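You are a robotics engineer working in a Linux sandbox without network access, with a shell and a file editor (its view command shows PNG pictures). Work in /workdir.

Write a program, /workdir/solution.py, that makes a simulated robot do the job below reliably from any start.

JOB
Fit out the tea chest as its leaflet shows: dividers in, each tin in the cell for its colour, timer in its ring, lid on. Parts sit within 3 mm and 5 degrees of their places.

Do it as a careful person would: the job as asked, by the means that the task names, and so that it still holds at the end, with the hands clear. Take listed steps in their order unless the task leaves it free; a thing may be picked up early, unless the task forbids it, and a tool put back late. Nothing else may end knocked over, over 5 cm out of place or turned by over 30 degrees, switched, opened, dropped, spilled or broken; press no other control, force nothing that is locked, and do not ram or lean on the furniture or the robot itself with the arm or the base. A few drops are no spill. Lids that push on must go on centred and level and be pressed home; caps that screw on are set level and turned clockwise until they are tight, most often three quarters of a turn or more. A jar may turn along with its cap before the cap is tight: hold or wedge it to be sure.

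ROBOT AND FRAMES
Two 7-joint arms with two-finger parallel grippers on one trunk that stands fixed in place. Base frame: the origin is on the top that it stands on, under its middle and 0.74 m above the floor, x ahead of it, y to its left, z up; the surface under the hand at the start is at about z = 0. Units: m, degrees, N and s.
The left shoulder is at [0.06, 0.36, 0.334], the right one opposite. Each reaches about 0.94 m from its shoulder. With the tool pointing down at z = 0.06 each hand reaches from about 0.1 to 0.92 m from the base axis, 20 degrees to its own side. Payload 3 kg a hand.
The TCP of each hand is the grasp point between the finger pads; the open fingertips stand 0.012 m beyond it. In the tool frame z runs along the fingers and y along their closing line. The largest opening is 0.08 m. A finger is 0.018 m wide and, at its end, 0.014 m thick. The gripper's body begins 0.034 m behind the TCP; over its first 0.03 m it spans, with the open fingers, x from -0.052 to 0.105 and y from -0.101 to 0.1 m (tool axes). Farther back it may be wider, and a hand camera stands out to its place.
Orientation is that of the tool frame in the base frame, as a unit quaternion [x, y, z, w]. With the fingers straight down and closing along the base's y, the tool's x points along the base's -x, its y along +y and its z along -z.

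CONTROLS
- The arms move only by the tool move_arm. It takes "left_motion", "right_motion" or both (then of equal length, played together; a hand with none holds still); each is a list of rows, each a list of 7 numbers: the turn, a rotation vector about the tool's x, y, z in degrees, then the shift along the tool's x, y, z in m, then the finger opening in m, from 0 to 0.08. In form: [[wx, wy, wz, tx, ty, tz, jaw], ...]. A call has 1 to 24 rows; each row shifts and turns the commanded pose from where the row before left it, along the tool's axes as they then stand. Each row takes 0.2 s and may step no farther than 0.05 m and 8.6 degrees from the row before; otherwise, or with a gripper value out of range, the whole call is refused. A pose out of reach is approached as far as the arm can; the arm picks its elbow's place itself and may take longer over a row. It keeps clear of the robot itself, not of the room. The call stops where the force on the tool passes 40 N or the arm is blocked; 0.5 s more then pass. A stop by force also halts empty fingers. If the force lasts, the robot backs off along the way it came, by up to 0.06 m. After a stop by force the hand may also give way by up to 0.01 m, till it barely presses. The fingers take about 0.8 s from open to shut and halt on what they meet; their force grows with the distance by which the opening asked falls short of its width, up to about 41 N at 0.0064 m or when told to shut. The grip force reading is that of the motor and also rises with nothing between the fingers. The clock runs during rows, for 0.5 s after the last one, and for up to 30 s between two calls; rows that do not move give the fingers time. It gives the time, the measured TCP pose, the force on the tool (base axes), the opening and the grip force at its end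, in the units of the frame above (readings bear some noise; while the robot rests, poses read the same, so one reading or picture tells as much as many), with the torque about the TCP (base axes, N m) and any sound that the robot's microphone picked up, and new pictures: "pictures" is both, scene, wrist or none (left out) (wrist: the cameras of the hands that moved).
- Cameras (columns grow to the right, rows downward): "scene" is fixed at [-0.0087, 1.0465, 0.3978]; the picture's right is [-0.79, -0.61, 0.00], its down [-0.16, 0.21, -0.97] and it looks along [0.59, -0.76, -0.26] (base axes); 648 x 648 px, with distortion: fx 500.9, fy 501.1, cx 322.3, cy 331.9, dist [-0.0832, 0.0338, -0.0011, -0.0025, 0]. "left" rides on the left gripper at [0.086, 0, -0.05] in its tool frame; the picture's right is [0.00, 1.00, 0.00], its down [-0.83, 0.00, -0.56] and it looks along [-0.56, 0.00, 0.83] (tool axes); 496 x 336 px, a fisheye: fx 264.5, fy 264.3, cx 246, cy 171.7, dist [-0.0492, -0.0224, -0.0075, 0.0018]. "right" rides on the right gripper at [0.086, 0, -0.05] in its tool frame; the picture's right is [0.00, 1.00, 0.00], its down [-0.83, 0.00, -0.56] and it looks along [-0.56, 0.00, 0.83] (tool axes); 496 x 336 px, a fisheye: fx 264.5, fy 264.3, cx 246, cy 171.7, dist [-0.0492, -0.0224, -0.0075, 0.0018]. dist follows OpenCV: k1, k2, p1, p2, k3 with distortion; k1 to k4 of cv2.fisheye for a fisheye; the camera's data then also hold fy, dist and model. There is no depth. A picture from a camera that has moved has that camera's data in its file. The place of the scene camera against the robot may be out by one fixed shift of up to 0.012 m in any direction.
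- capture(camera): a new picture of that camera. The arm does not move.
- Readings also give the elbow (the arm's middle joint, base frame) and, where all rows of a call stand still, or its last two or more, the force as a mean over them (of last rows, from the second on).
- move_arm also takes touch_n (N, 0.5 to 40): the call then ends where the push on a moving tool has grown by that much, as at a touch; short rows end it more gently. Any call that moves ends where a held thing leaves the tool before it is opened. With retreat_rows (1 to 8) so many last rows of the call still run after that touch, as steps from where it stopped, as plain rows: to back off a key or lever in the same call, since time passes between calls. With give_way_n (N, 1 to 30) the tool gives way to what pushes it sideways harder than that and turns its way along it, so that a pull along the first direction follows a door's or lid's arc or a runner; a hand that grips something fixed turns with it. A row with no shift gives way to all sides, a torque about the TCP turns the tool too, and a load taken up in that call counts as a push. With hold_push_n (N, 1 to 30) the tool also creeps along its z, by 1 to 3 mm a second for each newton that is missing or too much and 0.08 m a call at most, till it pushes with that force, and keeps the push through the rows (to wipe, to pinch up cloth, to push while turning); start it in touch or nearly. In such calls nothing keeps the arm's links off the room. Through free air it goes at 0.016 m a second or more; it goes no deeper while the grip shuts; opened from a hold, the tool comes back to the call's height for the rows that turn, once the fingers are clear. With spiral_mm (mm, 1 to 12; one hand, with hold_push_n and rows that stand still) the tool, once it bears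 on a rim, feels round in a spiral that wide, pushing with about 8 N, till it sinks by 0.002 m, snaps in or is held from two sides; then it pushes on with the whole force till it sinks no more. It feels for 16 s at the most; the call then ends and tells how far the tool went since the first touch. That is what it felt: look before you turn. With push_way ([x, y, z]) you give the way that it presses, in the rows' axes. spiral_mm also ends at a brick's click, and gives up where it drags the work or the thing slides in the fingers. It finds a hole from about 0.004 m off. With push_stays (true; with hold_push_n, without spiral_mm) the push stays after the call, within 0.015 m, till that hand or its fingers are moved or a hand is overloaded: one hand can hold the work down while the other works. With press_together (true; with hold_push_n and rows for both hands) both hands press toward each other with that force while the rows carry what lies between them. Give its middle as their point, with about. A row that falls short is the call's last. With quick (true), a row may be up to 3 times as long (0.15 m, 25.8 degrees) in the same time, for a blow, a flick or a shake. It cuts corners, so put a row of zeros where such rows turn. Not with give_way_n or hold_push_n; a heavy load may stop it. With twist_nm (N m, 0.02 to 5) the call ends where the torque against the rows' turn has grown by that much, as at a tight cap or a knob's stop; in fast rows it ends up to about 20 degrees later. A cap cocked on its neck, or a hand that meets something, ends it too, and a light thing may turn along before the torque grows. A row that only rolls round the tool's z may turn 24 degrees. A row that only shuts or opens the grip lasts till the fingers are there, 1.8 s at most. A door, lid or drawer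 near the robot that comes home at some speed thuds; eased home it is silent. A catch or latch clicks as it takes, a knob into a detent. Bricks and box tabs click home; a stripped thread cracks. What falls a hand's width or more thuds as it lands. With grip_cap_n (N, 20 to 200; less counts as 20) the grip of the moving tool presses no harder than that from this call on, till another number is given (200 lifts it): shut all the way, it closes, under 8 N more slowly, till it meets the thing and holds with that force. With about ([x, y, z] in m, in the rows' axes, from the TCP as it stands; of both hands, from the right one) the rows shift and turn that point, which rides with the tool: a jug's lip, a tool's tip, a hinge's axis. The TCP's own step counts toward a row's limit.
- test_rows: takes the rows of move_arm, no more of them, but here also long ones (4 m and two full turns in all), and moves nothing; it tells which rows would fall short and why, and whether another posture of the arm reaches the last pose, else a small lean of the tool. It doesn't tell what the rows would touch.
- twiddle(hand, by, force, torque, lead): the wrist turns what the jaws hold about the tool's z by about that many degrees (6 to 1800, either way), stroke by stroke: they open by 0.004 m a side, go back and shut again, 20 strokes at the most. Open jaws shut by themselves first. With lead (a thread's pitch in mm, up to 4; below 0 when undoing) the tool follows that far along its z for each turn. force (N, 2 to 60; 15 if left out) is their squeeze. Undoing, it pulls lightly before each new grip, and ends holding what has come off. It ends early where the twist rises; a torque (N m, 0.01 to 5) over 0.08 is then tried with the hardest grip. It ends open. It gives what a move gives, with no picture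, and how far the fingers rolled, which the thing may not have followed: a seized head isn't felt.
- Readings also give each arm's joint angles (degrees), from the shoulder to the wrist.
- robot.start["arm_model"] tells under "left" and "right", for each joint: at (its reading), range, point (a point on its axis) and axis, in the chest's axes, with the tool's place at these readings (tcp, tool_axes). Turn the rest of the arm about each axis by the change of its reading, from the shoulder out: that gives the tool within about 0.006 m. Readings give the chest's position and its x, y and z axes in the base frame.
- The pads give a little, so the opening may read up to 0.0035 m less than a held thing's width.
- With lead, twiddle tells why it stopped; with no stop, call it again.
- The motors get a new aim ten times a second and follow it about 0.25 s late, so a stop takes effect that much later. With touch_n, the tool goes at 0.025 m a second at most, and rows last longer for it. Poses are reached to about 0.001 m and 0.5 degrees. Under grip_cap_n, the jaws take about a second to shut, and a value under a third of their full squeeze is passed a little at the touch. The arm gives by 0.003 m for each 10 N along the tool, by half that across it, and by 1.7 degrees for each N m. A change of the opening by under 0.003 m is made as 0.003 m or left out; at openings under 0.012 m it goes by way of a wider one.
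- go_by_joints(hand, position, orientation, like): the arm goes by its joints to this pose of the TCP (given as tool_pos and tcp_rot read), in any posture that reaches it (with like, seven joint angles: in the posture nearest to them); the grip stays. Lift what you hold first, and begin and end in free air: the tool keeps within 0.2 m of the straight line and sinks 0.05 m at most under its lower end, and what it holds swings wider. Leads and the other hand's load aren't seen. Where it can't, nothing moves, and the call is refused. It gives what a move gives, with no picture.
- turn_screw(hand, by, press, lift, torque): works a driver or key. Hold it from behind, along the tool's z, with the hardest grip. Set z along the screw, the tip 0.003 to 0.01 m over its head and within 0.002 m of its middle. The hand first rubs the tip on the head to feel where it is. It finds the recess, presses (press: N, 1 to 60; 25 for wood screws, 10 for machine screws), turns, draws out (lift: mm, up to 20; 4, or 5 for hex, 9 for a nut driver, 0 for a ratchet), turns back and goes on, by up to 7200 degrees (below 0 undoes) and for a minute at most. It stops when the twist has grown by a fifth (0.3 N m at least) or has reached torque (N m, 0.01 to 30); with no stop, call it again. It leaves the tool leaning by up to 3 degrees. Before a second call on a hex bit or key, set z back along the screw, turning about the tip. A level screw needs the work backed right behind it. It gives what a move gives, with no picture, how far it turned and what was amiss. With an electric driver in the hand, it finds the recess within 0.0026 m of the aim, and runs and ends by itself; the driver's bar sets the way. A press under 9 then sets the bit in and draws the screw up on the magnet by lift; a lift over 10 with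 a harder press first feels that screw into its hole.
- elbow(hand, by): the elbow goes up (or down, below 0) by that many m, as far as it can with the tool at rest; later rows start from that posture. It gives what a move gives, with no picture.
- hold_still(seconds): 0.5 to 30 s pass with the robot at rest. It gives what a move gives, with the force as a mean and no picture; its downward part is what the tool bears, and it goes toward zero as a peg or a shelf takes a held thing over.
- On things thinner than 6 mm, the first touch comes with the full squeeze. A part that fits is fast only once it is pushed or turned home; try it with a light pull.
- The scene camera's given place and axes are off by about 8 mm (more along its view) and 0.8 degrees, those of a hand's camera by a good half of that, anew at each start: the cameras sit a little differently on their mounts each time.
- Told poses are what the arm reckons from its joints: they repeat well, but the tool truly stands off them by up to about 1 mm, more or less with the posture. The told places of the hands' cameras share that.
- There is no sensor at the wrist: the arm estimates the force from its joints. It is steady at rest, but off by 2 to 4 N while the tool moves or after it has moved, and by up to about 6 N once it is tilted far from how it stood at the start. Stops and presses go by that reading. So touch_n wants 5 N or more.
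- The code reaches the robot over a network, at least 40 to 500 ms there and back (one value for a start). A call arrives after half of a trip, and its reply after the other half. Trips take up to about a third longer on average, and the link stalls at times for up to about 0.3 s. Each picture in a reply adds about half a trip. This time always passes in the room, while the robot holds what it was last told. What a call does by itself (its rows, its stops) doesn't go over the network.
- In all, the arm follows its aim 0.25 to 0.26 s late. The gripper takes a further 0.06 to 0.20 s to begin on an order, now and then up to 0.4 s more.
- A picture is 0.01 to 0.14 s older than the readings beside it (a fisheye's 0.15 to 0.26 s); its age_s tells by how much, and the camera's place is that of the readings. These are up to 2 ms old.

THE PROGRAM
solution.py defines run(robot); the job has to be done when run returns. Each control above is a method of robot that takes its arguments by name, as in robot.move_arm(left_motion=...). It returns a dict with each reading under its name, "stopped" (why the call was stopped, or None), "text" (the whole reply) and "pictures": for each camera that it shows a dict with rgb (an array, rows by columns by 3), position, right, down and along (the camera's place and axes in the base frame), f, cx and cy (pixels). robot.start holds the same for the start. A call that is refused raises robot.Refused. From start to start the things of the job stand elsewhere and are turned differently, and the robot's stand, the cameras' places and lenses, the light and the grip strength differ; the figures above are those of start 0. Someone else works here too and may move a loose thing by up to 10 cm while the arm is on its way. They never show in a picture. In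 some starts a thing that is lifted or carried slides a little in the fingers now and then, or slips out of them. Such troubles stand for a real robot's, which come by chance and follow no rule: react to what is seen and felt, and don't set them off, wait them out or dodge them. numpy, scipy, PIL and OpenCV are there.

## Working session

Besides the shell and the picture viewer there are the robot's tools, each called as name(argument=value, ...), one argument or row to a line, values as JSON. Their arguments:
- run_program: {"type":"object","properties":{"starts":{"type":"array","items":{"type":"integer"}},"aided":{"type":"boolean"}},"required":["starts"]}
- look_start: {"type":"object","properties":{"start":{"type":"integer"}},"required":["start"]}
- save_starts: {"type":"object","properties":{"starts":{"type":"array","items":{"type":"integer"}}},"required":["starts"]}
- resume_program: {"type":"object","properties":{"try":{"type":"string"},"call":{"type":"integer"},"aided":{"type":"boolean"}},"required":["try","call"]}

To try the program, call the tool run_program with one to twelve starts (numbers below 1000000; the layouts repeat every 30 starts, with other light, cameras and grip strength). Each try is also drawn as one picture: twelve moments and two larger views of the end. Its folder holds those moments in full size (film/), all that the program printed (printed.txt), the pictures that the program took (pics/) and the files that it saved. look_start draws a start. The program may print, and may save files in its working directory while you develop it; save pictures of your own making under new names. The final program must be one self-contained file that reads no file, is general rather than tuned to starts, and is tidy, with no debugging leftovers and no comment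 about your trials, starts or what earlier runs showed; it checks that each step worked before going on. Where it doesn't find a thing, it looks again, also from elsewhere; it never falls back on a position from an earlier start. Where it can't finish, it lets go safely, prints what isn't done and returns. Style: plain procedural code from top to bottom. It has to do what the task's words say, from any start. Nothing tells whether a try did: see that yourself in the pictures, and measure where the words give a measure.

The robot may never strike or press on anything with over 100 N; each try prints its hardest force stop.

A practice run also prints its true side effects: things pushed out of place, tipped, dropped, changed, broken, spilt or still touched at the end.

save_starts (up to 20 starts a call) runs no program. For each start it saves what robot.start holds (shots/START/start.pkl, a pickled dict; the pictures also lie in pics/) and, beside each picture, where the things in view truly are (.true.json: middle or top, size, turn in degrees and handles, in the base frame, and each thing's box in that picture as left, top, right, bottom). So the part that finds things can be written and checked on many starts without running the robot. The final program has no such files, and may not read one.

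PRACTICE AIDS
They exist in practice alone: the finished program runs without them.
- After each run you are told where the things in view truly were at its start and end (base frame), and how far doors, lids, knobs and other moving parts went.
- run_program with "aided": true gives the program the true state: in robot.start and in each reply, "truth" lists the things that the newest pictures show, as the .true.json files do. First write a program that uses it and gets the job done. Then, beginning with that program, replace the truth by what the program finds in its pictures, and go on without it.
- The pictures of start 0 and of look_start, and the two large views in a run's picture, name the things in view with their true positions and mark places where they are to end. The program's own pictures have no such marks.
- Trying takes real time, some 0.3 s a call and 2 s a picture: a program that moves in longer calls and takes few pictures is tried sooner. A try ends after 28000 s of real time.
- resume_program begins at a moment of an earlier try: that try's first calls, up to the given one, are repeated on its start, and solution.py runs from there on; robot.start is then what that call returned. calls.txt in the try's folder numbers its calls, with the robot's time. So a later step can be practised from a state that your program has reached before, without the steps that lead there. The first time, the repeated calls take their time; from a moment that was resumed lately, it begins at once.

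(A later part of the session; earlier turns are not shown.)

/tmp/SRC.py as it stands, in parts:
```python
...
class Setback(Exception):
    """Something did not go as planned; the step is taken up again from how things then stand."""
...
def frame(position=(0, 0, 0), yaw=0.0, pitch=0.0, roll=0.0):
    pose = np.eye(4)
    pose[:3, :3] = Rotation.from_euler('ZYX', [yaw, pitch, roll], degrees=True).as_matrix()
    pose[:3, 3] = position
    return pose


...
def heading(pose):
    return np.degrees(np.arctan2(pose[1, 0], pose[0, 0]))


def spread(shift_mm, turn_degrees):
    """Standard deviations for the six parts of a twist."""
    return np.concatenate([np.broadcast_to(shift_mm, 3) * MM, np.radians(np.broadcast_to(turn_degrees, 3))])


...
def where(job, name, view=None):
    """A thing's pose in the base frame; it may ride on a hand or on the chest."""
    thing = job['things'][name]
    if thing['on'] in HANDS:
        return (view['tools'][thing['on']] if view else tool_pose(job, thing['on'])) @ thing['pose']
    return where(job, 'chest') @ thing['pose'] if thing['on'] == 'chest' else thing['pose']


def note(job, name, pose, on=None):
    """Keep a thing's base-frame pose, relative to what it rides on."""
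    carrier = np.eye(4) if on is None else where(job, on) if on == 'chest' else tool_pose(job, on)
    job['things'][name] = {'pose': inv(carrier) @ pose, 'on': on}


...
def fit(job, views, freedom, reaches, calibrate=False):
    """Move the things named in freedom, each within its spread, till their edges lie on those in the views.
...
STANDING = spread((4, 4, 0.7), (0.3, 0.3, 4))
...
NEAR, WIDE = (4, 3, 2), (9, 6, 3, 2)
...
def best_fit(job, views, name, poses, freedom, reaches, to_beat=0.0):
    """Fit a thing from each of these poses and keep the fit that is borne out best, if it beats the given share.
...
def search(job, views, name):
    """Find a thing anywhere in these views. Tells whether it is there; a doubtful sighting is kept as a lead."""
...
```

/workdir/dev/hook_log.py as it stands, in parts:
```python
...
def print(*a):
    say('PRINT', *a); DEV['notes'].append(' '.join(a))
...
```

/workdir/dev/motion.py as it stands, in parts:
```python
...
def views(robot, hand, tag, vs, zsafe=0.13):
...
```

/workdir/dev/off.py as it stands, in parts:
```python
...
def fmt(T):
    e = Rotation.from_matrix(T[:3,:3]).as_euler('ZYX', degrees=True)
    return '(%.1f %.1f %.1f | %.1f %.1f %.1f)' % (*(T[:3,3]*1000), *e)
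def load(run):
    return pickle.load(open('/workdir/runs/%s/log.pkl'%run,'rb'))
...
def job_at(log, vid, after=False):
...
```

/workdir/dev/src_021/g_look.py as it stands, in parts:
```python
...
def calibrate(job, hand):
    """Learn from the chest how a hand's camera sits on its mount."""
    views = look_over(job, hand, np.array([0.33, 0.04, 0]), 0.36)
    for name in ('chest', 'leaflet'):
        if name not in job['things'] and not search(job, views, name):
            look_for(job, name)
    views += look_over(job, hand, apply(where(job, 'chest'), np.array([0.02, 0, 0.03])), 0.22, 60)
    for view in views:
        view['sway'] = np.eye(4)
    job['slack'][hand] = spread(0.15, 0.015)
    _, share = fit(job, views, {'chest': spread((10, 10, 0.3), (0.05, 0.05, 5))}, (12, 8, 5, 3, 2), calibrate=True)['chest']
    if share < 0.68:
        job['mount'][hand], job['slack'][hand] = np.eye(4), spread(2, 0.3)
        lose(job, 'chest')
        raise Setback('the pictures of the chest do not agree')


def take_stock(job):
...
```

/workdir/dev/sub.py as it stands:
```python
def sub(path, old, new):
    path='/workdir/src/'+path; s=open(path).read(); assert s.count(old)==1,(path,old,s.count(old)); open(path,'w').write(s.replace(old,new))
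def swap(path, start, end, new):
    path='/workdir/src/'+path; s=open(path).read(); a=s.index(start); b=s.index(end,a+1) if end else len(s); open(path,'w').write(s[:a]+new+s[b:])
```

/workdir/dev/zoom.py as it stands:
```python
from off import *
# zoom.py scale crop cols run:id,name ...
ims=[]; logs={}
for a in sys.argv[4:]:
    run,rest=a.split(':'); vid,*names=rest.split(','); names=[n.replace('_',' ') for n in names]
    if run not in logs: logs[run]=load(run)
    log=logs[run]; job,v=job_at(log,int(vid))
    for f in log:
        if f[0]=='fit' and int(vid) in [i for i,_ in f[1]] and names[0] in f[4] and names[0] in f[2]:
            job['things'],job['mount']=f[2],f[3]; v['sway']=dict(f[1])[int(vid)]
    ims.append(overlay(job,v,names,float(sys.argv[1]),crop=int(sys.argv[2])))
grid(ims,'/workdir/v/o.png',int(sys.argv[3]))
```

run_program(
  starts=[53,54,56,57,58],
  aided=true,
)

```text
start 53: the program ran to its end; ended at 318 s after 142 calls; force stops 0; side effects: none; picture: runs/022_start53/film.png
truly, at the start (base frame, m): tea chest middle [0.341, -0.058, 0.031], turned -95.0 degrees; long divider middle [0.22, -0.391, 0.029], turned -78.0 degrees; short divider middle [0.26, -0.34, 0.029], turned 12.0 degrees; short divider middle [0.309, -0.329, 0.029], turned 12.0 degrees; red tea tin middle [0.432, 0.376, 0.041], turned -89.0 degrees; green tea tin middle [0.325, 0.362, 0.041], turned 22.0 degrees; blue tea tin middle [0.422, 0.248, 0.041], turned -158.0 degrees; yellow tea tin middle [0.22, 0.312, 0.041], turned -126.0 degrees; black tea tin middle [0.348, 0.206, 0.041], turned -78.0 degrees; orange tea tin middle [0.262, 0.185, 0.041], turned -78.0 degrees; sand timer middle [0.476, -0.493, 0.035], turned 154.0 degrees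; tea chest lid middle [0.419, -0.339, 0.034], turned -78.0 degrees; tea chest leaflet middle [0.585, -0.05, 0.133], turned -90.0 degrees; instant coffee jar lid middle [0.92, 0.22, 0.256], turned 180.0 degrees; instant coffee jar middle [0.92, 0.22, 0.19], turned 180.0 degrees; coffee bean jar lid middle [0.92, 0.1, 0.256], turned 180.0 degrees
truly, at the end (base frame, m): tea chest middle [0.341, -0.058, 0.031], turned -95.0 degrees; long divider middle [0.22, -0.391, 0.029], turned -78.0 degrees; short divider middle [0.26, -0.34, 0.029], turned 12.0 degrees; short divider middle [0.309, -0.329, 0.029], turned 12.0 degrees; red tea tin middle [0.432, 0.376, 0.041], turned -89.0 degrees; green tea tin middle [0.325, 0.362, 0.041], turned 22.0 degrees; blue tea tin middle [0.422, 0.248, 0.041], turned -158.0 degrees; yellow tea tin middle [0.22, 0.312, 0.041], turned -126.0 degrees; black tea tin middle [0.348, 0.206, 0.041], turned -78.0 degrees; orange tea tin middle [0.262, 0.185, 0.041], turned -78.0 degrees; sand timer middle [0.476, -0.493, 0.035], turned 154.0 degrees; tea chest lid middle [0.419, -0.339, 0.034], turned -78.0 degrees
7 setbacks; ['Not done: long divider, first short divider, second short divider']

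start 54: the program ran to its end; ended at 567 s after 205 calls; force stops 0; side effects: none; picture: runs/022_start54/film.png
truly, at the start (base frame, m): tea chest middle [0.295, 0.0, 0.031], turned -90.0 degrees; long divider middle [0.22, -0.341, 0.029], turned -78.0 degrees; short divider middle [0.26, -0.29, 0.029], turned 12.0 degrees; short divider middle [0.309, -0.279, 0.029], turned 12.0 degrees; red tea tin middle [0.425, 0.378, 0.041], turned 159.0 degrees; green tea tin middle [0.341, 0.351, 0.041], turned 96.0 degrees; blue tea tin middle [0.47, 0.29, 0.041], turned -149.0 degrees; yellow tea tin middle [0.246, 0.357, 0.041], turned 113.0 degrees; black tea tin middle [0.354, 0.255, 0.041], turned -78.0 degrees; orange tea tin middle [0.262, 0.235, 0.041], turned -78.0 degrees; sand timer middle [0.391, -0.423, 0.039], turned 58.0 degrees; tea chest lid middle [0.419, -0.289, 0.034], turned -78.0 degrees; tea chest leaflet middle [0.585, 0.0, 0.133], turned -90.0 degrees; filter jug lid middle [0.93, -0.01, 0.393], turned 40.0 degrees; filter hopper middle [0.93, -0.01, 0.313], turned 40.0 degrees; water filter jug middle [0.946, 0.004, 0.225], turned 40.0 degrees
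truly, at the end (base frame, m): tea chest middle [0.295, 0.0, 0.031], turned -90.0 degrees; long divider middle [0.295, 0.025, 0.035], turned 90.0 degrees; short divider middle [0.261, -0.29, 0.029], turned 12.0 degrees; short divider middle [0.283, 0.066, 0.052], turned 0.0 degrees; red tea tin middle [0.425, 0.378, 0.041], turned 159.0 degrees; green tea tin middle [0.341, 0.351, 0.041], turned 96.0 degrees; blue tea tin middle [0.47, 0.29, 0.041], turned -149.0 degrees; yellow tea tin middle [0.246, 0.357, 0.041], turned 113.0 degrees; black tea tin middle [0.354, 0.255, 0.041], turned -78.0 degrees; orange tea tin middle [0.262, 0.235, 0.041], turned -78.0 degrees; sand timer middle [0.39, -0.422, 0.039], turned 58.0 degrees; tea chest lid middle [0.419, -0.289, 0.034], turned -78.0 degrees
8 setbacks; ['Not done: first short divider, second short divider']

start 56: the program ran to its end; ended at 706 s after 287 calls; force stops 0; side effects: none; picture: runs/022_start56/film.png
truly, at the start (base frame, m): tea chest middle [0.332, 0.005, 0.031], turned -89.0 degrees; long divider middle [0.229, -0.401, 0.029], turned -74.0 degrees; short divider middle [0.265, -0.347, 0.029], turned 16.0 degrees; short divider middle [0.313, -0.333, 0.029], turned 16.0 degrees; red tea tin middle [0.403, 0.391, 0.041], turned 29.0 degrees; green tea tin middle [0.334, 0.348, 0.041], turned -78.0 degrees; blue tea tin middle [0.446, 0.274, 0.041], turned -78.0 degrees; yellow tea tin middle [0.222, 0.338, 0.041], turned 176.0 degrees; black tea tin middle [0.354, 0.255, 0.041], turned -78.0 degrees; orange tea tin middle [0.262, 0.235, 0.041], turned -78.0 degrees; sand timer middle [0.321, -0.455, 0.039], turned -74.0 degrees; tea chest lid middle [0.424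, -0.333, 0.034], turned -74.0 degrees; tea chest leaflet middle [0.567, -0.033, 0.133], turned -86.0 degrees; instant coffee jar lid middle [0.92, 0.27, 0.256], turned 180.0 degrees; instant coffee jar middle [0.92, 0.27, 0.19], turned 180.0 degrees; frappe glass middle [0.93, 0.44, 0.208], turned 38.0 degrees
truly, at the end (base frame, m): tea chest middle [0.332, 0.005, 0.031], turned -89.0 degrees; long divider middle [0.314, -0.355, 0.056], turned -55.0 degrees; short divider middle [0.265, -0.346, 0.029], turned 16.0 degrees; short divider middle [0.314, -0.332, 0.029], turned 16.0 degrees; red tea tin middle [0.403, 0.391, 0.041], turned 29.0 degrees; green tea tin middle [0.334, 0.348, 0.041], turned -78.0 degrees; blue tea tin middle [0.446, 0.274, 0.041], turned -78.0 degrees; yellow tea tin middle [0.222, 0.338, 0.041], turned 176.0 degrees; black tea tin middle [0.354, 0.255, 0.041], turned -78.0 degrees; orange tea tin middle [0.262, 0.235, 0.041], turned -78.0 degrees; sand timer middle [0.321, -0.455, 0.039], turned -74.0 degrees; tea chest lid middle [0.424, -0.333, 0.034], turned -74.0 degrees
2 setbacks; ['Not done: long divider, first short divider, second short divider']

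start 57: the program ran to its end; ended at 626 s after 310 calls; force stops 0; side effects: none; picture: runs/022_start57/film.png
truly, at the start (base frame, m): tea chest middle [0.361, -0.054, 0.031], turned -81.0 degrees; long divider middle [0.215, -0.392, 0.029], turned -79.0 degrees; short divider middle [0.256, -0.341, 0.029], turned 11.0 degrees; short divider middle [0.305, -0.331, 0.029], turned 11.0 degrees; red tea tin middle [0.436, 0.378, 0.041], turned 20.0 degrees; green tea tin middle [0.327, 0.341, 0.041], turned -178.0 degrees; blue tea tin middle [0.483, 0.288, 0.041], turned -87.0 degrees; yellow tea tin middle [0.253, 0.287, 0.041], turned -75.0 degrees; black tea tin middle [0.378, 0.261, 0.041], turned -168.0 degrees; orange tea tin middle [0.278, 0.194, 0.041], turned -75.0 degrees; sand timer middle [0.302, -0.454, 0.039], turned -79.0 degrees; tea chest lid middle [0.415, -0.341, 0.034], turned -79.0 degrees; parts tray middle [0.357, 0.279, 0.007], turned -75.0 degrees; tea chest leaflet middle [0.583, -0.054, 0.133], turned -90.0 degrees; instant coffee jar lid middle [0.92, 0.22, 0.256], turned 180.0 degrees; instant coffee jar middle [0.92, 0.22, 0.19], turned 180.0 degrees
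truly, at the end (base frame, m): tea chest middle [0.361, -0.054, 0.031], turned -81.0 degrees; long divider middle [0.207, -0.028, 0.025], turned 120.0 degrees; short divider middle [0.246, -0.343, 0.029], turned 11.0 degrees; short divider middle [0.295, -0.333, 0.029], turned 11.0 degrees; red tea tin middle [0.436, 0.378, 0.041], turned 20.0 degrees; green tea tin middle [0.327, 0.341, 0.041], turned -178.0 degrees; blue tea tin middle [0.483, 0.288, 0.041], turned -87.0 degrees; yellow tea tin middle [0.253, 0.287, 0.041], turned -75.0 degrees; black tea tin middle [0.378, 0.261, 0.041], turned -168.0 degrees; orange tea tin middle [0.278, 0.194, 0.041], turned -75.0 degrees; sand timer middle [0.295, -0.455, 0.039], turned -79.0 degrees; tea chest lid middle [0.408, -0.343, 0.034], turned -79.0 degrees
7 setbacks; ['Not done: long divider, first short divider, second short divider']

start 58: the program ran to its end; ended at 433 s after 166 calls; force stops 0; side effects: none; picture: runs/022_start58/film.png
truly, at the start (base frame, m): tea chest middle [0.314, -0.007, 0.031], turned -89.0 degrees; long divider middle [0.22, -0.341, 0.029], turned -78.0 degrees; short divider middle [0.26, -0.29, 0.029], turned 12.0 degrees; short divider middle [0.309, -0.279, 0.029], turned 12.0 degrees; red tea tin middle [0.43, 0.422, 0.041], turned 160.0 degrees; green tea tin middle [0.317, 0.362, 0.041], turned -143.0 degrees; blue tea tin middle [0.469, 0.288, 0.041], turned -161.0 degrees; yellow tea tin middle [0.221, 0.305, 0.041], turned -98.0 degrees; black tea tin middle [0.354, 0.255, 0.041], turned -78.0 degrees; orange tea tin middle [0.262, 0.235, 0.041], turned -78.0 degrees; sand timer middle [0.506, -0.46, 0.035], turned 75.0 degrees; tea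 chest lid middle [0.419, -0.289, 0.034], turned -78.0 degrees; tea chest leaflet middle [0.585, 0.0, 0.133], turned -90.0 degrees; filter jug lid middle [0.93, -0.01, 0.393], turned 40.0 degrees; filter hopper middle [0.93, -0.01, 0.313], turned 40.0 degrees; water filter jug middle [0.946, 0.004, 0.225], turned 40.0 degrees
truly, at the end (base frame, m): tea chest middle [0.314, -0.007, 0.031], turned -89.0 degrees; long divider middle [0.342, -0.316, 0.035], turned -85.0 degrees; short divider middle [0.26, -0.29, 0.029], turned 12.0 degrees; short divider middle [0.309, -0.279, 0.029], turned 11.0 degrees; red tea tin middle [0.43, 0.422, 0.041], turned 160.0 degrees; green tea tin middle [0.317, 0.362, 0.041], turned -143.0 degrees; blue tea tin middle [0.469, 0.288, 0.041], turned -161.0 degrees; yellow tea tin middle [0.221, 0.305, 0.041], turned -98.0 degrees; black tea tin middle [0.354, 0.255, 0.041], turned -78.0 degrees; orange tea tin middle [0.262, 0.235, 0.041], turned -78.0 degrees; sand timer middle [0.506, -0.46, 0.035], turned 75.0 degrees; tea chest lid middle [0.419, -0.289, 0.034], turned -78.0 degrees
7 setbacks; ['Not done: long divider, first short divider, second short divider']
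```

```bash
cd /workdir; for s in 53 54 56 57 58; do echo "== $s"; grep -vE "joints|^ *[0-9]+ +- |calibrate| fit \[" runs/022_start$s/trace.txt | sed -n '/plan_grasp\|PRINT/,$p' | awk '{k=$0; sub(/^ *[0-9]+ +/,"",k); if (!(k in seen) || k ~ /^>/) print; seen[k]=1}' | grep -v "^ *[0-9]* >" | cut -c1-150 | head -32; done
```

```text
== 53
 29  PRINT long divider: the pictures of the chest do not agree
 38  search [32, 35, 38] chest 0.80 (339.4 -37.0 -9.0 | -95.5 0.2 -0.1)
 56  search [50, 53, 56] chest 0.81 (339.3 -37.0 -9.2 | -95.4 0.2 -0.1)
 74  search [68, 71, 74] chest 0.81 (339.3 -37.1 -8.9 | -95.4 0.3 -0.1)
 92  search [86, 89, 92] chest 0.82 (339.4 -37.1 -9.1 | -95.5 0.2 -0.1)
110  search [104, 107, 110] chest 0.82 (339.2 -37.3 -9.0 | -95.5 0.2 -0.1)
128  search [122, 125, 128] chest 0.82 (339.3 -37.0 -9.0 | -95.5 0.2 -0.1)
142  PRINT Not done: long divider, first short divider, second short divider
142  end t=318 real 406
== 54
 80  plan_grasp right #61 cramp 0 s70 [-78.  54.  -0.] open 0.022
 88  set_jaw 0.0040
 91  !! right None {'heard': 'thud'} [-1.0, -0.5, 1.6] [0.3146, -0.4312, 0.1478] 0.0605
 91  SAB long divider 5 35 (386.5 2.9 101.3 | -167.7 0.0 0.4)
 91  PRINT long divider: dropped on purpose
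100  travel FAILED right (213.3 -462.1 291.9 | -130.6 -10.0 -180.0)
103  search [94, 97, 103] long divider 0.88 (257.2 -353.8 3.9 | 103.7 0.1 18.4)
107  plan_grasp right #1 cramp 27 s40 [-78.   5. -18.] open 0.022
114  set_jaw 0.0034
127  watch 124 (0.6 -0.3 -0.9 | -0.1 0.0 -0.0)
135  settle (0.1 0.2 66.4 | 0.0 -0.2 -0.1)
142  lower (0.2 -0.5 10.5 | -0.2 -0.1 -0.3) F [-0.6, 1.1, -0.2]
153  plan_grasp right #8 cramp 0 s27 [102.  39.  -0.] open 0.022
164  SAB first short divider 16 24 (-30.8 0.2 98.0 | -90.0 -0.2 0.3)
164  PRINT first short divider: dropped on purpose
179  search [173, 176, 179] first short divider 0.98 (293.9 47.8 64.3 | -128.6 29.6 123.9)
184  PRINT first short divider: there is no way to take hold of the first short divider
205  PRINT Not done: first short divider, second short divider
205  end t=567 real 913
== 56
 80  plan_grasp right #71 cramp 0 s78 [-74.  32.  -0.] open 0.022
 87  set_jaw 0.0035
 90  SAB long divider 11 38 (359.0 -41.2 99.5 | -138.3 0.2 0.3)
 90  PRINT long divider: dropped on purpose
 99  travel FAILED right (224.5 -440.3 291.9 | -122.7 -10.0 180.0)
102  search [93, 96, 102] first short divider 0.51 NO
102  search [93, 96, 102] long divider 0.59 NO
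114  travel FAILED right (282.9 -412.2 200.7 | -125.6 -10.0 -180.0)
117  search [106, 111, 117] long divider 0.59 NO
127  search [121, 124, 127] long divider 0.66 NO
141  search [135, 138, 141] long divider 0.67 NO
149  travel FAILED right (108.7 -255.8 291.9 | 134.1 -10.0 180.0)
152  travel FAILED right (153.0 -301.4 312.8 | 134.1 -22.0 180.0)
152  travel FAILED right (91.6 -238.1 346.6 | 134.1 -10.0 180.0)
155  travel FAILED right (144.1 -292.3 371.4 | 134.1 -22.0 180.0)
161  travel FAILED right (123.1 -456.2 291.9 | -125.9 -10.0 -180.0)
164  travel FAILED right (160.3 -404.8 312.8 | -125.9 -22.0 -180.0)
167  travel FAILED right (108.6 -476.2 346.6 | -125.9 -10.0 -180.0)
170  travel FAILED right (152.9 -415.0 371.4 | -125.9 -22.0 -180.0)
170  search [158] long divider 0.71 NO
173  travel FAILED right (235.3 -287.2 200.7 | 131.2 -10.0 180.0)
182  travel FAILED right (238.2 -425.4 200.7 | -128.8 -10.0 -180.0)
185  search [176, 179, 185] long divider 0.62 NO
194  search [188, 191, 194] long divider 0.69 NO
197  travel FAILED right (238.3 -297.9 200.7 | 127.7 -10.0 180.0)
206  travel FAILED right (232.8 -436.0 200.7 | -132.3 -10.0 -180.0)
209  search [200, 203, 209] long divider 0.60 NO
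223  search [217, 220, 223] long divider 0.78 (330.5 -339.2 59.6 | -55.0 0.3 94.7)
238  search [232, 235, 238] first short divider 0.69 NO
241  travel FAILED right (249.6 -270.2 200.7 | 136.1 -10.0 180.0)
251  travel FAILED right (264.3 -407.5 200.7 | -123.9 -10.0 -180.0)
254  search [245, 248, 254] first short divider 0.73 (316.1 -333.3 4.1 | 106.9 -0.0 0.2)
== 57
 80  plan_grasp right #73 cramp 0 s78 [-78.  39.   0.] open 0.022
 85  REFIT [85] long divider 0.89 d(0.0 -0.9 0.0 | -0.1 -0.0 -1.0)
 87  set_jaw 0.0038
 90  !! right None {'heard': 'thud'} [1.0, -0.3, 0.5] [0.3301, -0.5311, 0.1487] 0.0595
 90  SAB long divider 6 33 (412.3 -105.3 102.1 | -177.5 -0.4 -0.4)
 90  PRINT long divider: dropped on purpose
 99  search [93, 96, 99] long divider 0.81 (273.9 -437.5 7.1 | 97.9 3.3 -0.0)
103  plan_grasp right #53 cramp 0 s70 [-82.  22.   0.] open 0.022
106  REFIT [106] long divider 0.86 d(0.3 -0.6 0.1 | -0.0 0.0 -0.7)
110  set_jaw 0.0036
123  watch 120 (0.6 -0.5 -0.6 | -0.1 -0.1 0.1)
131  settle (0.2 0.3 65.4 | 0.0 -0.1 0.1)
138  !! right  TOUCH; the commanded pose now lies on the row's line, as fa  [0.4, -0.3, 0.4] [0.3459, 0.0402, 0.1001] 0.0036
138  move short right by (17.3 0.4 -40.4 | 0.3 -0.2 -0.1) (-1.3 -0.1 53.7 | -0.3 0.1 0.2)
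139  PRINT long divider: the long divider did not go down
150  watch 147 (-0.0 -1.1 -0.1 | -0.1 -0.1 0.1)
163  settle (0.2 0.6 65.1 | 0.1 0.2 0.2)
170  !! right  TOUCH; the commanded pose now lies on the row's line, as fa  [0.1, 1.3, -1.0] [0.3472, 0.0392, 0.1003] 0.0036
170  move short right by (19.2 -0.2 -39.0 | -0.0 -0.4 0.1) (-0.4 1.2 53.0 | 0.2 0.6 0.3)
182  watch 179 (0.0 -0.9 -0.5 | -0.1 -0.0 0.1)
195  settle (0.5 0.3 65.0 | 0.1 0.1 -0.1)
202  !! right  TOUCH; the commanded pose now lies on the row's line, as fa  [-0.7, -0.1, -0.5] [0.3473, 0.0398, 0.1008] 0.0036
202  move short right by (19.7 0.0 -39.9 | -0.0 0.1 -0.1) (-0.5 0.6 54.6 | 0.1 -0.0 -0.2)
214  watch 211 (-0.0 -1.0 -0.3 | -0.1 -0.0 0.1)
227  settle (-0.3 0.4 65.4 | 0.1 -0.1 0.1)
234  !! right  TOUCH; the commanded pose now lies on the row's line, as fa  [-0.2, 0.1, -2.0] [0.3468, 0.0397, 0.1004] 0.0036
234  move short right by (21.1 0.1 -39.0 | -0.0 -0.3 0.1) (-0.6 0.6 54.0 | 0.2 0.1 0.2)
246  watch 243 (-0.1 -1.6 -0.0 | -0.0 -0.1 0.1)
259  settle (-0.2 0.3 64.7 | 0.3 0.0 -0.0)
266  !! right  TOUCH; the commanded pose now lies on the row's line, as fa  [-0.1, -0.5, -1.3] [0.3467, 0.0394, 0.1011] 0.0036
266  move short right by (22.3 -0.3 -38.7 | 0.6 -0.1 -0.1) (-0.5 0.3 54.5 | -0.3 0.1 0.2)
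278  watch 275 (0.0 -1.1 -0.2 | -0.1 -0.0 0.1)
== 58
 80  plan_grasp right #61 cramp 0 s70 [-79.  54.  -1.] open 0.022
 88  set_jaw 0.0038
 91  SAB long divider 12 38 (274.7 -11.4 100.4 | -140.8 0.3 0.2)
 91  PRINT long divider: dropped on purpose
100  search [94, 97, 100] long divider 0.97 NO
110  search [104, 107, 110] long divider 0.80 (320.8 -317.3 21.0 | 95.7 -4.7 56.5)
121  PRINT long divider: there is no way to take hold of the long divider
146  plan_grasp right #276 cramp 126 s75 [-84.   5.  34.] open 0.059
149  travel FAILED right (308.1 -394.0 90.8 | 95.7 -4.7 146.5)
149  PRINT long divider: the hand did not get to the long divider
166  PRINT Not done: long divider, first short divider, second short divider
166  end t=433 real 750
```

```bash
cd /workdir/dev && head -12 ../runs/022_start53/trace.txt | cut -c1-170; ids=$(grep -m1 calibrate ../runs/022_start53/trace.txt | sed 's/.*\[\(.*\)\].*/\1/; s/,//g'); python zoom.py 2.2 430 3 $(for i in $ids; do echo 022_start53:$i,chest; done)
```

```text
  4 joints left took 2.4 s [-58.8, -11.9, -1.2, 130.9, -0.1, 60.9, -60.0]
  9 joints right took 2.7 s [-58.1, -12.0, -1.8, 131.0, -0.4, 60.8, -59.6]
  9 > long divider 0 t=23 real 22
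 10  joints right took 3.3 s [-139.3, -11.9, -5.4, 130.7, -1.4, 61.2, -59.1]
 20  search [14, 17, 20] chest 0.80 (339.4 -37.0 -9.2 | -95.5 0.2 -0.1)
 20  search [14, 17, 20] leaflet 0.58 (569.4 -61.7 1.9 | -89.8 0.1 0.0)
 29  calibrate [14, 17, 20, 23, 26, 29] 2059 0.59 mount(4.4 0.1 -11.2 | -0.3 -0.0 -0.5)
 29  PRINT long divider: the pictures of the chest do not agree
 29 > long divider 1 t=72 real 90
 38  search [32, 35, 38] chest 0.80 (339.4 -37.0 -9.0 | -95.5 0.2 -0.1)
 47  calibrate [32, 35, 38, 41, 44, 47] 2066 0.62 mount(4.1 0.6 -11.2 | -0.0 -0.0 -0.4)
 47  PRINT long divider: the pictures of the chest do not agree
```

View /workdir/v/o.png

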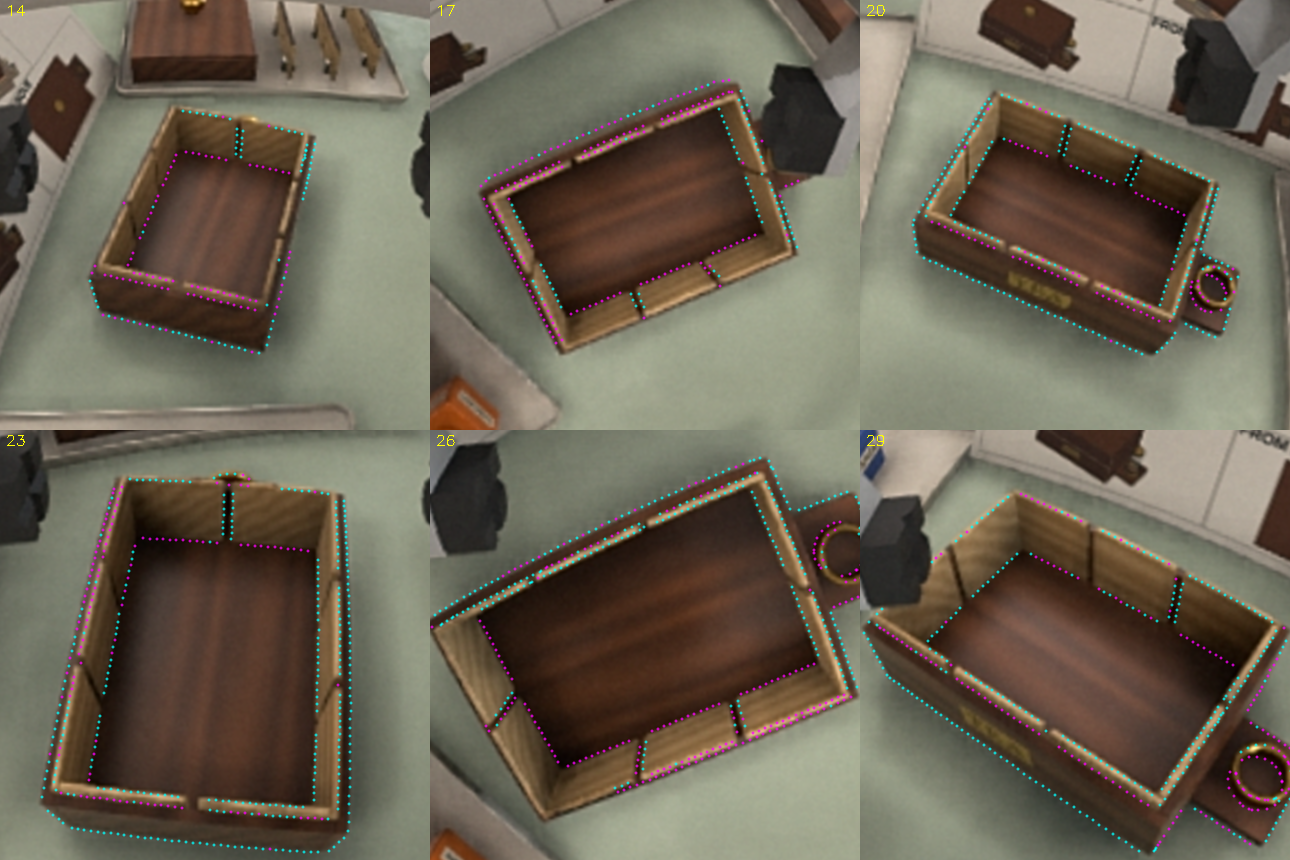

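```bash
cd /workdir/dev && cat > tcal.py <<'P'
from off import *
import re
for run in sys.argv[1:]:
    log=load(run); lines=[l for l in open('/workdir/runs/%s/trace.txt'%run) if ' calibrate ' in l][:2]
    for l in lines:
        ids=eval(re.search(r'\[.*?\]',l).group(0)); out=[]
        for reset in (0,1):
            job,_=job_at(log,ids[-1]); views=[job_at(log,i)[1] for i in ids]; h=views[0]['hand']; job['mount'][h]=np.eye(4)
            for v in views: v['sway']=np.eye(4)
            T=where(job,'chest'); z0=T[2,3]
            if reset: note(job,'chest',frame(T[:3,3]*(1,1,0),heading(T)))
            r=fit(job,views,{'chest':spread((10,10,0.3),(0.05,0.05,5))},(12,8,5,3,2),calibrate=True)['chest']
            out.append('%.2f z%.1f m%s'%(r[1],where(job,'chest')[2,3]*1000,fmt(job['mount'][h])))
        print(run[4:],h[0],'z0 %.1f'%(z0*1000),' -> '.join(out),flush=True)
P
python tcal.py 022_start53 022_start54 022_start56 022_start57 022_start58 021_start44 021_start45 021_start47 021_start52
```

```text
start53 l z0 -9.2 0.58 z-6.0 m(4.4 0.2 -11.2 | -0.3 -0.0 -0.5) -> 0.83 z0.0 m(4.2 1.8 -14.6 | -0.3 -0.1 -0.4)
start53 l z0 -9.0 0.62 z-5.7 m(4.1 0.6 -11.2 | -0.0 -0.0 -0.4) -> 0.83 z0.0 m(3.9 2.0 -14.7 | -0.3 -0.0 -0.4)
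start54 l z0 0.6 0.84 z0.3 m(0.6 -1.0 -1.6 | -0.4 -0.0 -0.1) -> 0.83 z-0.0 m(0.8 -1.5 -1.3 | -0.4 -0.0 -0.2)
start54 r z0 0.3 0.87 z0.1 m(-3.0 4.0 1.2 | 0.1 0.4 0.1) -> 0.87 z-0.0 m(-2.8 4.0 1.2 | 0.2 0.4 0.1)
start56 l z0 -1.2 0.81 z-0.3 m(-0.4 2.0 -3.8 | 0.1 0.5 -0.2) -> 0.81 z0.4 m(-0.6 2.1 -4.2 | 0.0 0.5 -0.2)
start56 r z0 -0.3 0.83 z-0.2 m(-2.2 -0.2 2.9 | 0.3 0.3 -0.0) -> 0.83 z-0.1 m(-2.1 -0.3 2.8 | 0.4 0.3 -0.1)
start57 l z0 -0.1 0.83 z0.4 m(-3.4 2.9 -2.5 | -0.3 0.0 -0.0) -> 0.83 z0.5 m(-3.3 2.9 -2.6 | -0.3 0.0 0.0)
start57 r z0 0.4 0.85 z-0.1 m(5.6 4.5 11.2 | 0.1 -0.0 -0.1) -> 0.85 z-0.3 m(5.6 4.7 11.3 | 0.0 -0.0 -0.0)
start58 l z0 3.1 0.84 z1.8 m(3.9 -2.4 0.9 | -0.4 0.4 0.1) -> 0.84 z0.2 m(4.4 -3.4 2.1 | -0.3 0.3 -0.1)
start58 r z0 1.8 0.87 z1.1 m(-0.6 -3.0 0.6 | -0.1 -0.3 0.1) -> 0.87 z0.1 m(-0.5 -3.3 1.4 | -0.0 -0.3 0.1)
start44 l z0 -0.4 0.80 z-0.1 m(-0.8 -1.8 -2.8 | 0.4 0.1 -0.2) -> 0.80 z0.2 m(-1.1 -2.8 -2.8 | 0.1 0.1 -0.4)
start44 r z0 -0.1 0.82 z-0.0 m(5.1 -4.8 -1.5 | -0.2 0.2 0.0) -> 0.83 z-0.0 m(5.3 -4.7 -1.6 | -0.2 0.1 0.1)
start45 l z0 -1.3 0.83 z-0.4 m(2.2 -5.2 -4.3 | 0.2 0.0 0.0) -> 0.83 z0.3 m(2.3 -5.2 -4.7 | 0.1 -0.0 0.0)
start45 r z0 -0.4 0.87 z-0.2 m(-1.7 -0.3 2.6 | -0.0 0.1 -0.3) -> 0.87 z-0.0 m(-1.6 0.2 2.3 | -0.1 0.0 -0.2)
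start47 l z0 2.4 0.81 z1.1 m(1.1 0.1 1.5 | -0.6 0.6 -0.5) -> 0.83 z-0.1 m(0.4 -0.6 2.5 | -0.7 0.7 -0.6)
start47 r z0 1.1 0.85 z0.3 m(2.1 2.8 1.2 | 0.1 0.2 0.2) -> 0.85 z-0.2 m(2.3 1.9 1.9 | -0.0 0.1 0.1)
start52 l z0 5.8 0.82 z3.2 m(1.5 -0.1 4.1 | -0.3 0.1 0.3) -> 0.82 z0.2 m(1.8 -1.6 6.5 | -0.3 0.1 0.1)
start52 r z0 3.2 0.82 z1.7 m(1.5 -2.1 0.9 | 0.5 0.0 0.0) -> 0.82 z0.0 m(1.5 -2.6 2.2 | 0.5 0.0 0.0)
```

```bash
cd /workdir/dev && python - <<'P'
from sub import *
sub('g_look.py', """    job['slack'][hand] = spread(0.15, 0.015)
    _, share""", """    job['slack'][hand] = spread(0.15, 0.015)
    note(job, 'chest', frame(where(job, 'chest')[:3, 3] * (1, 1, 0), heading(where(job, 'chest'))))
    _, share""")
sub('g_look.py', """        raise Setback('the pictures of the chest do not agree')
""", """        raise Setback('the pictures of the chest do not agree')
    best_fit(job, views, 'leaflet', [where(job, 'leaflet')], {'leaflet': STANDING}, WIDE)
""")
P
sed -n '/dropped on purpose/,/> long divider 3/p' ../runs/022_start57/trace.txt | grep -v joints | cut -c1-150
```

```text
 90  PRINT long divider: dropped on purpose
 90 > long divider 1 t=186 real 251
 99  fit [93, 96, 99] first short divider 0.85 d(-0.2 0.1 -0.0 | -0.0 -0.0 -0.0)
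 99  fit [93, 96, 99] second short divider 0.69 d(0.9 3.6 0.2 | -0.1 -0.0 -0.0)
 99  fit [93, 96, 99] timer 0.61 d(0.0 -0.2 -0.3 | 0.1 -0.0 0.0)
 99  search [93, 96, 99] long divider 0.81 (273.9 -437.5 7.1 | 97.9 3.3 -0.0)
 99  - pick_up
103  plan_grasp right #53 cramp 0 s70 [-82.  22.   0.] open 0.022
106  fit [106] long divider 0.63 d(0.5 1.4 0.0 | 0.1 0.0 0.7)
106  REFIT [106] long divider 0.86 d(0.3 -0.6 0.1 | -0.0 0.0 -0.7)
108  fit [108] long divider 0.62 d(3.1 0.7 -0.1 | 0.0 -0.0 0.9)
110  set_jaw 0.0036
112  - line_up
123  watch 120 (0.6 -0.5 -0.6 | -0.1 -0.1 0.1)
123  fit [116, 120] chest 0.90 d(0.1 0.1 -0.7 | 0.0 -0.1 0.0)
123  fit [116, 120] long divider 0.76 d(-0.2 -0.1 0.9 | -0.2 0.1 0.3)
127  fit [127] chest 0.95 d(-0.4 -0.9 -0.1 | -0.0 0.0 0.1)
131  settle (0.2 0.3 65.4 | 0.0 -0.1 0.1)
131  - lower
138  !! right  TOUCH; the commanded pose now lies on the row's line, as fa  [0.4, -0.3, 0.4] [0.3459, 0.0402, 0.1001] 0.0036
138  move short right by (17.3 0.4 -40.4 | 0.3 -0.2 -0.1) (-1.3 -0.1 53.7 | -0.3 0.1 0.2)
139  PRINT long divider: the long divider did not go down
139 > long divider 2 t=284 real 437
140  - line_up
150  watch 147 (-0.0 -1.1 -0.1 | -0.1 -0.1 0.1)
150  fit [143, 147] chest 0.89 d(0.1 0.5 0.1 | 0.0 0.0 -0.1)
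150  fit [143, 147] long divider 0.78 d(-1.3 -0.1 -2.4 | 0.0 1.9 -0.0)
154  fit [154] chest 0.96 d(-0.1 -0.4 0.1 | -0.0 0.0 0.1)
163  settle (0.2 0.6 65.1 | 0.1 0.2 0.2)
163  - lower
170  !! right  TOUCH; the commanded pose now lies on the row's line, as fa  [0.1, 1.3, -1.0] [0.3472, 0.0392, 0.1003] 0.0036
170  move short right by (19.2 -0.2 -39.0 | -0.0 -0.4 0.1) (-0.4 1.2 53.0 | 0.2 0.6 0.3)
171  PRINT long divider: the long divider did not go down
171 > long divider 3 t=348 real 578
```

```bash
cd /workdir/dev && python zoom.py 3 620 2 022_start57:120,long_divider,chest 022_start57:147,long_divider,chest 022_start57:116,long_divider 022_start57:108,long_divider
```

```text
(no output)
```

View /workdir/v/o.png

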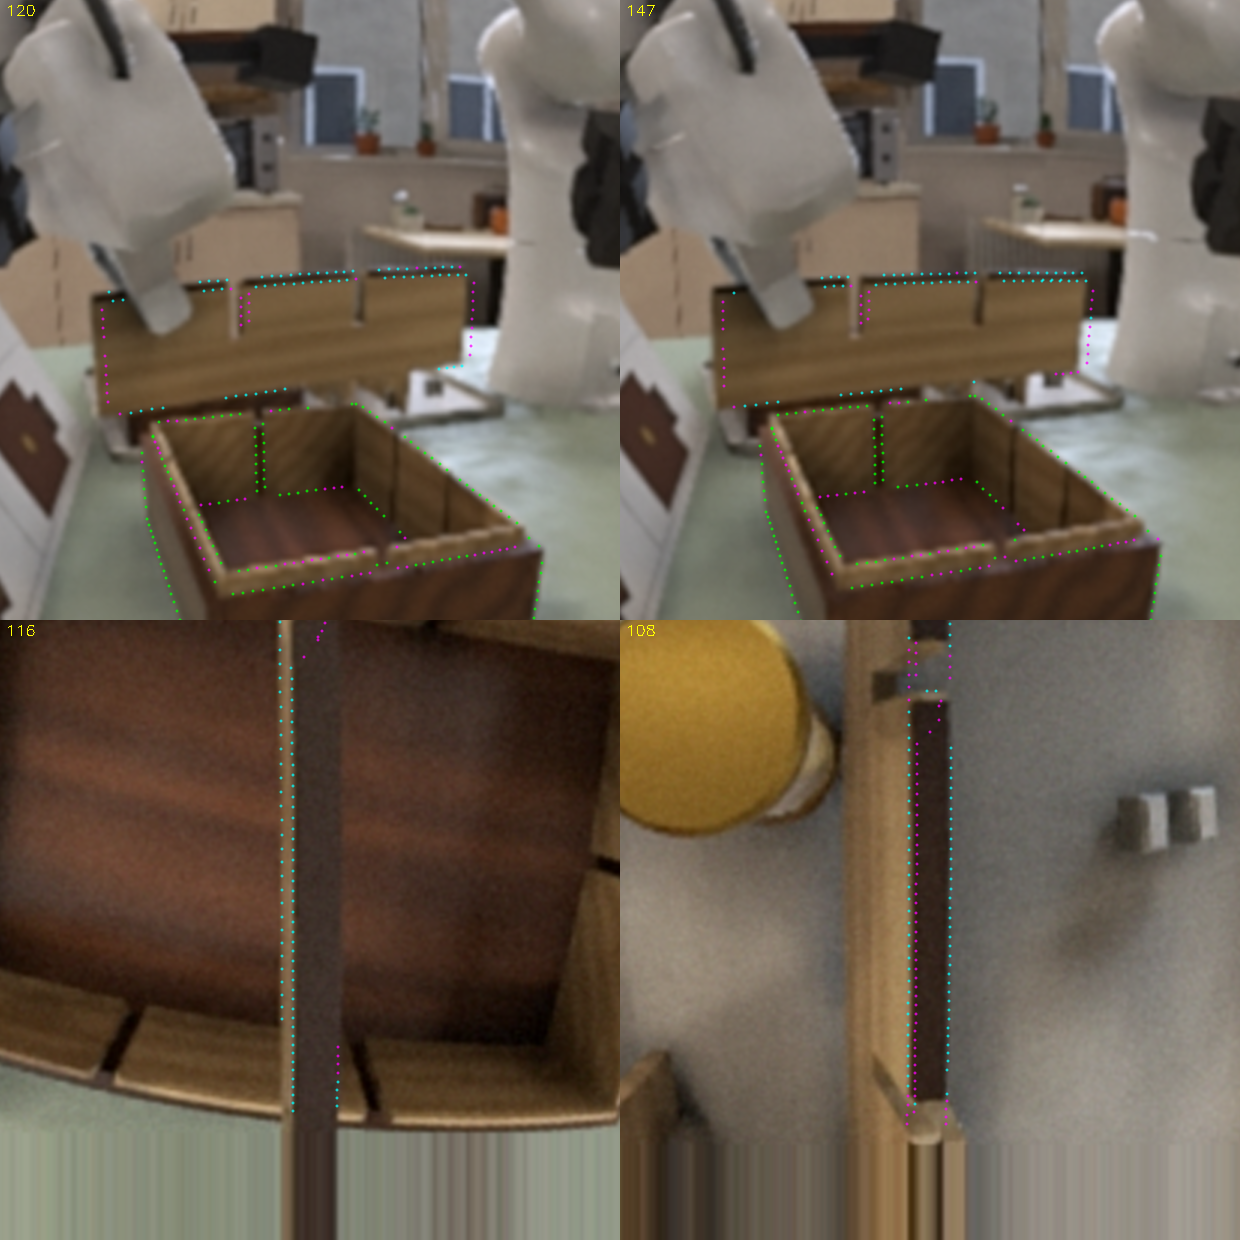

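```bash
cd /workdir/dev && python zoom.py 2.6 420 3 022_start56:217,long_divider 022_start56:220,long_divider 022_start56:223,long_divider 022_start58:104,long_divider 022_start58:107,long_divider 022_start58:110,long_divider 022_start54:173,first_short_divider 022_start54:176,first_short_divider 022_start54:179,first_short_divider
```

```text
(no output)
```

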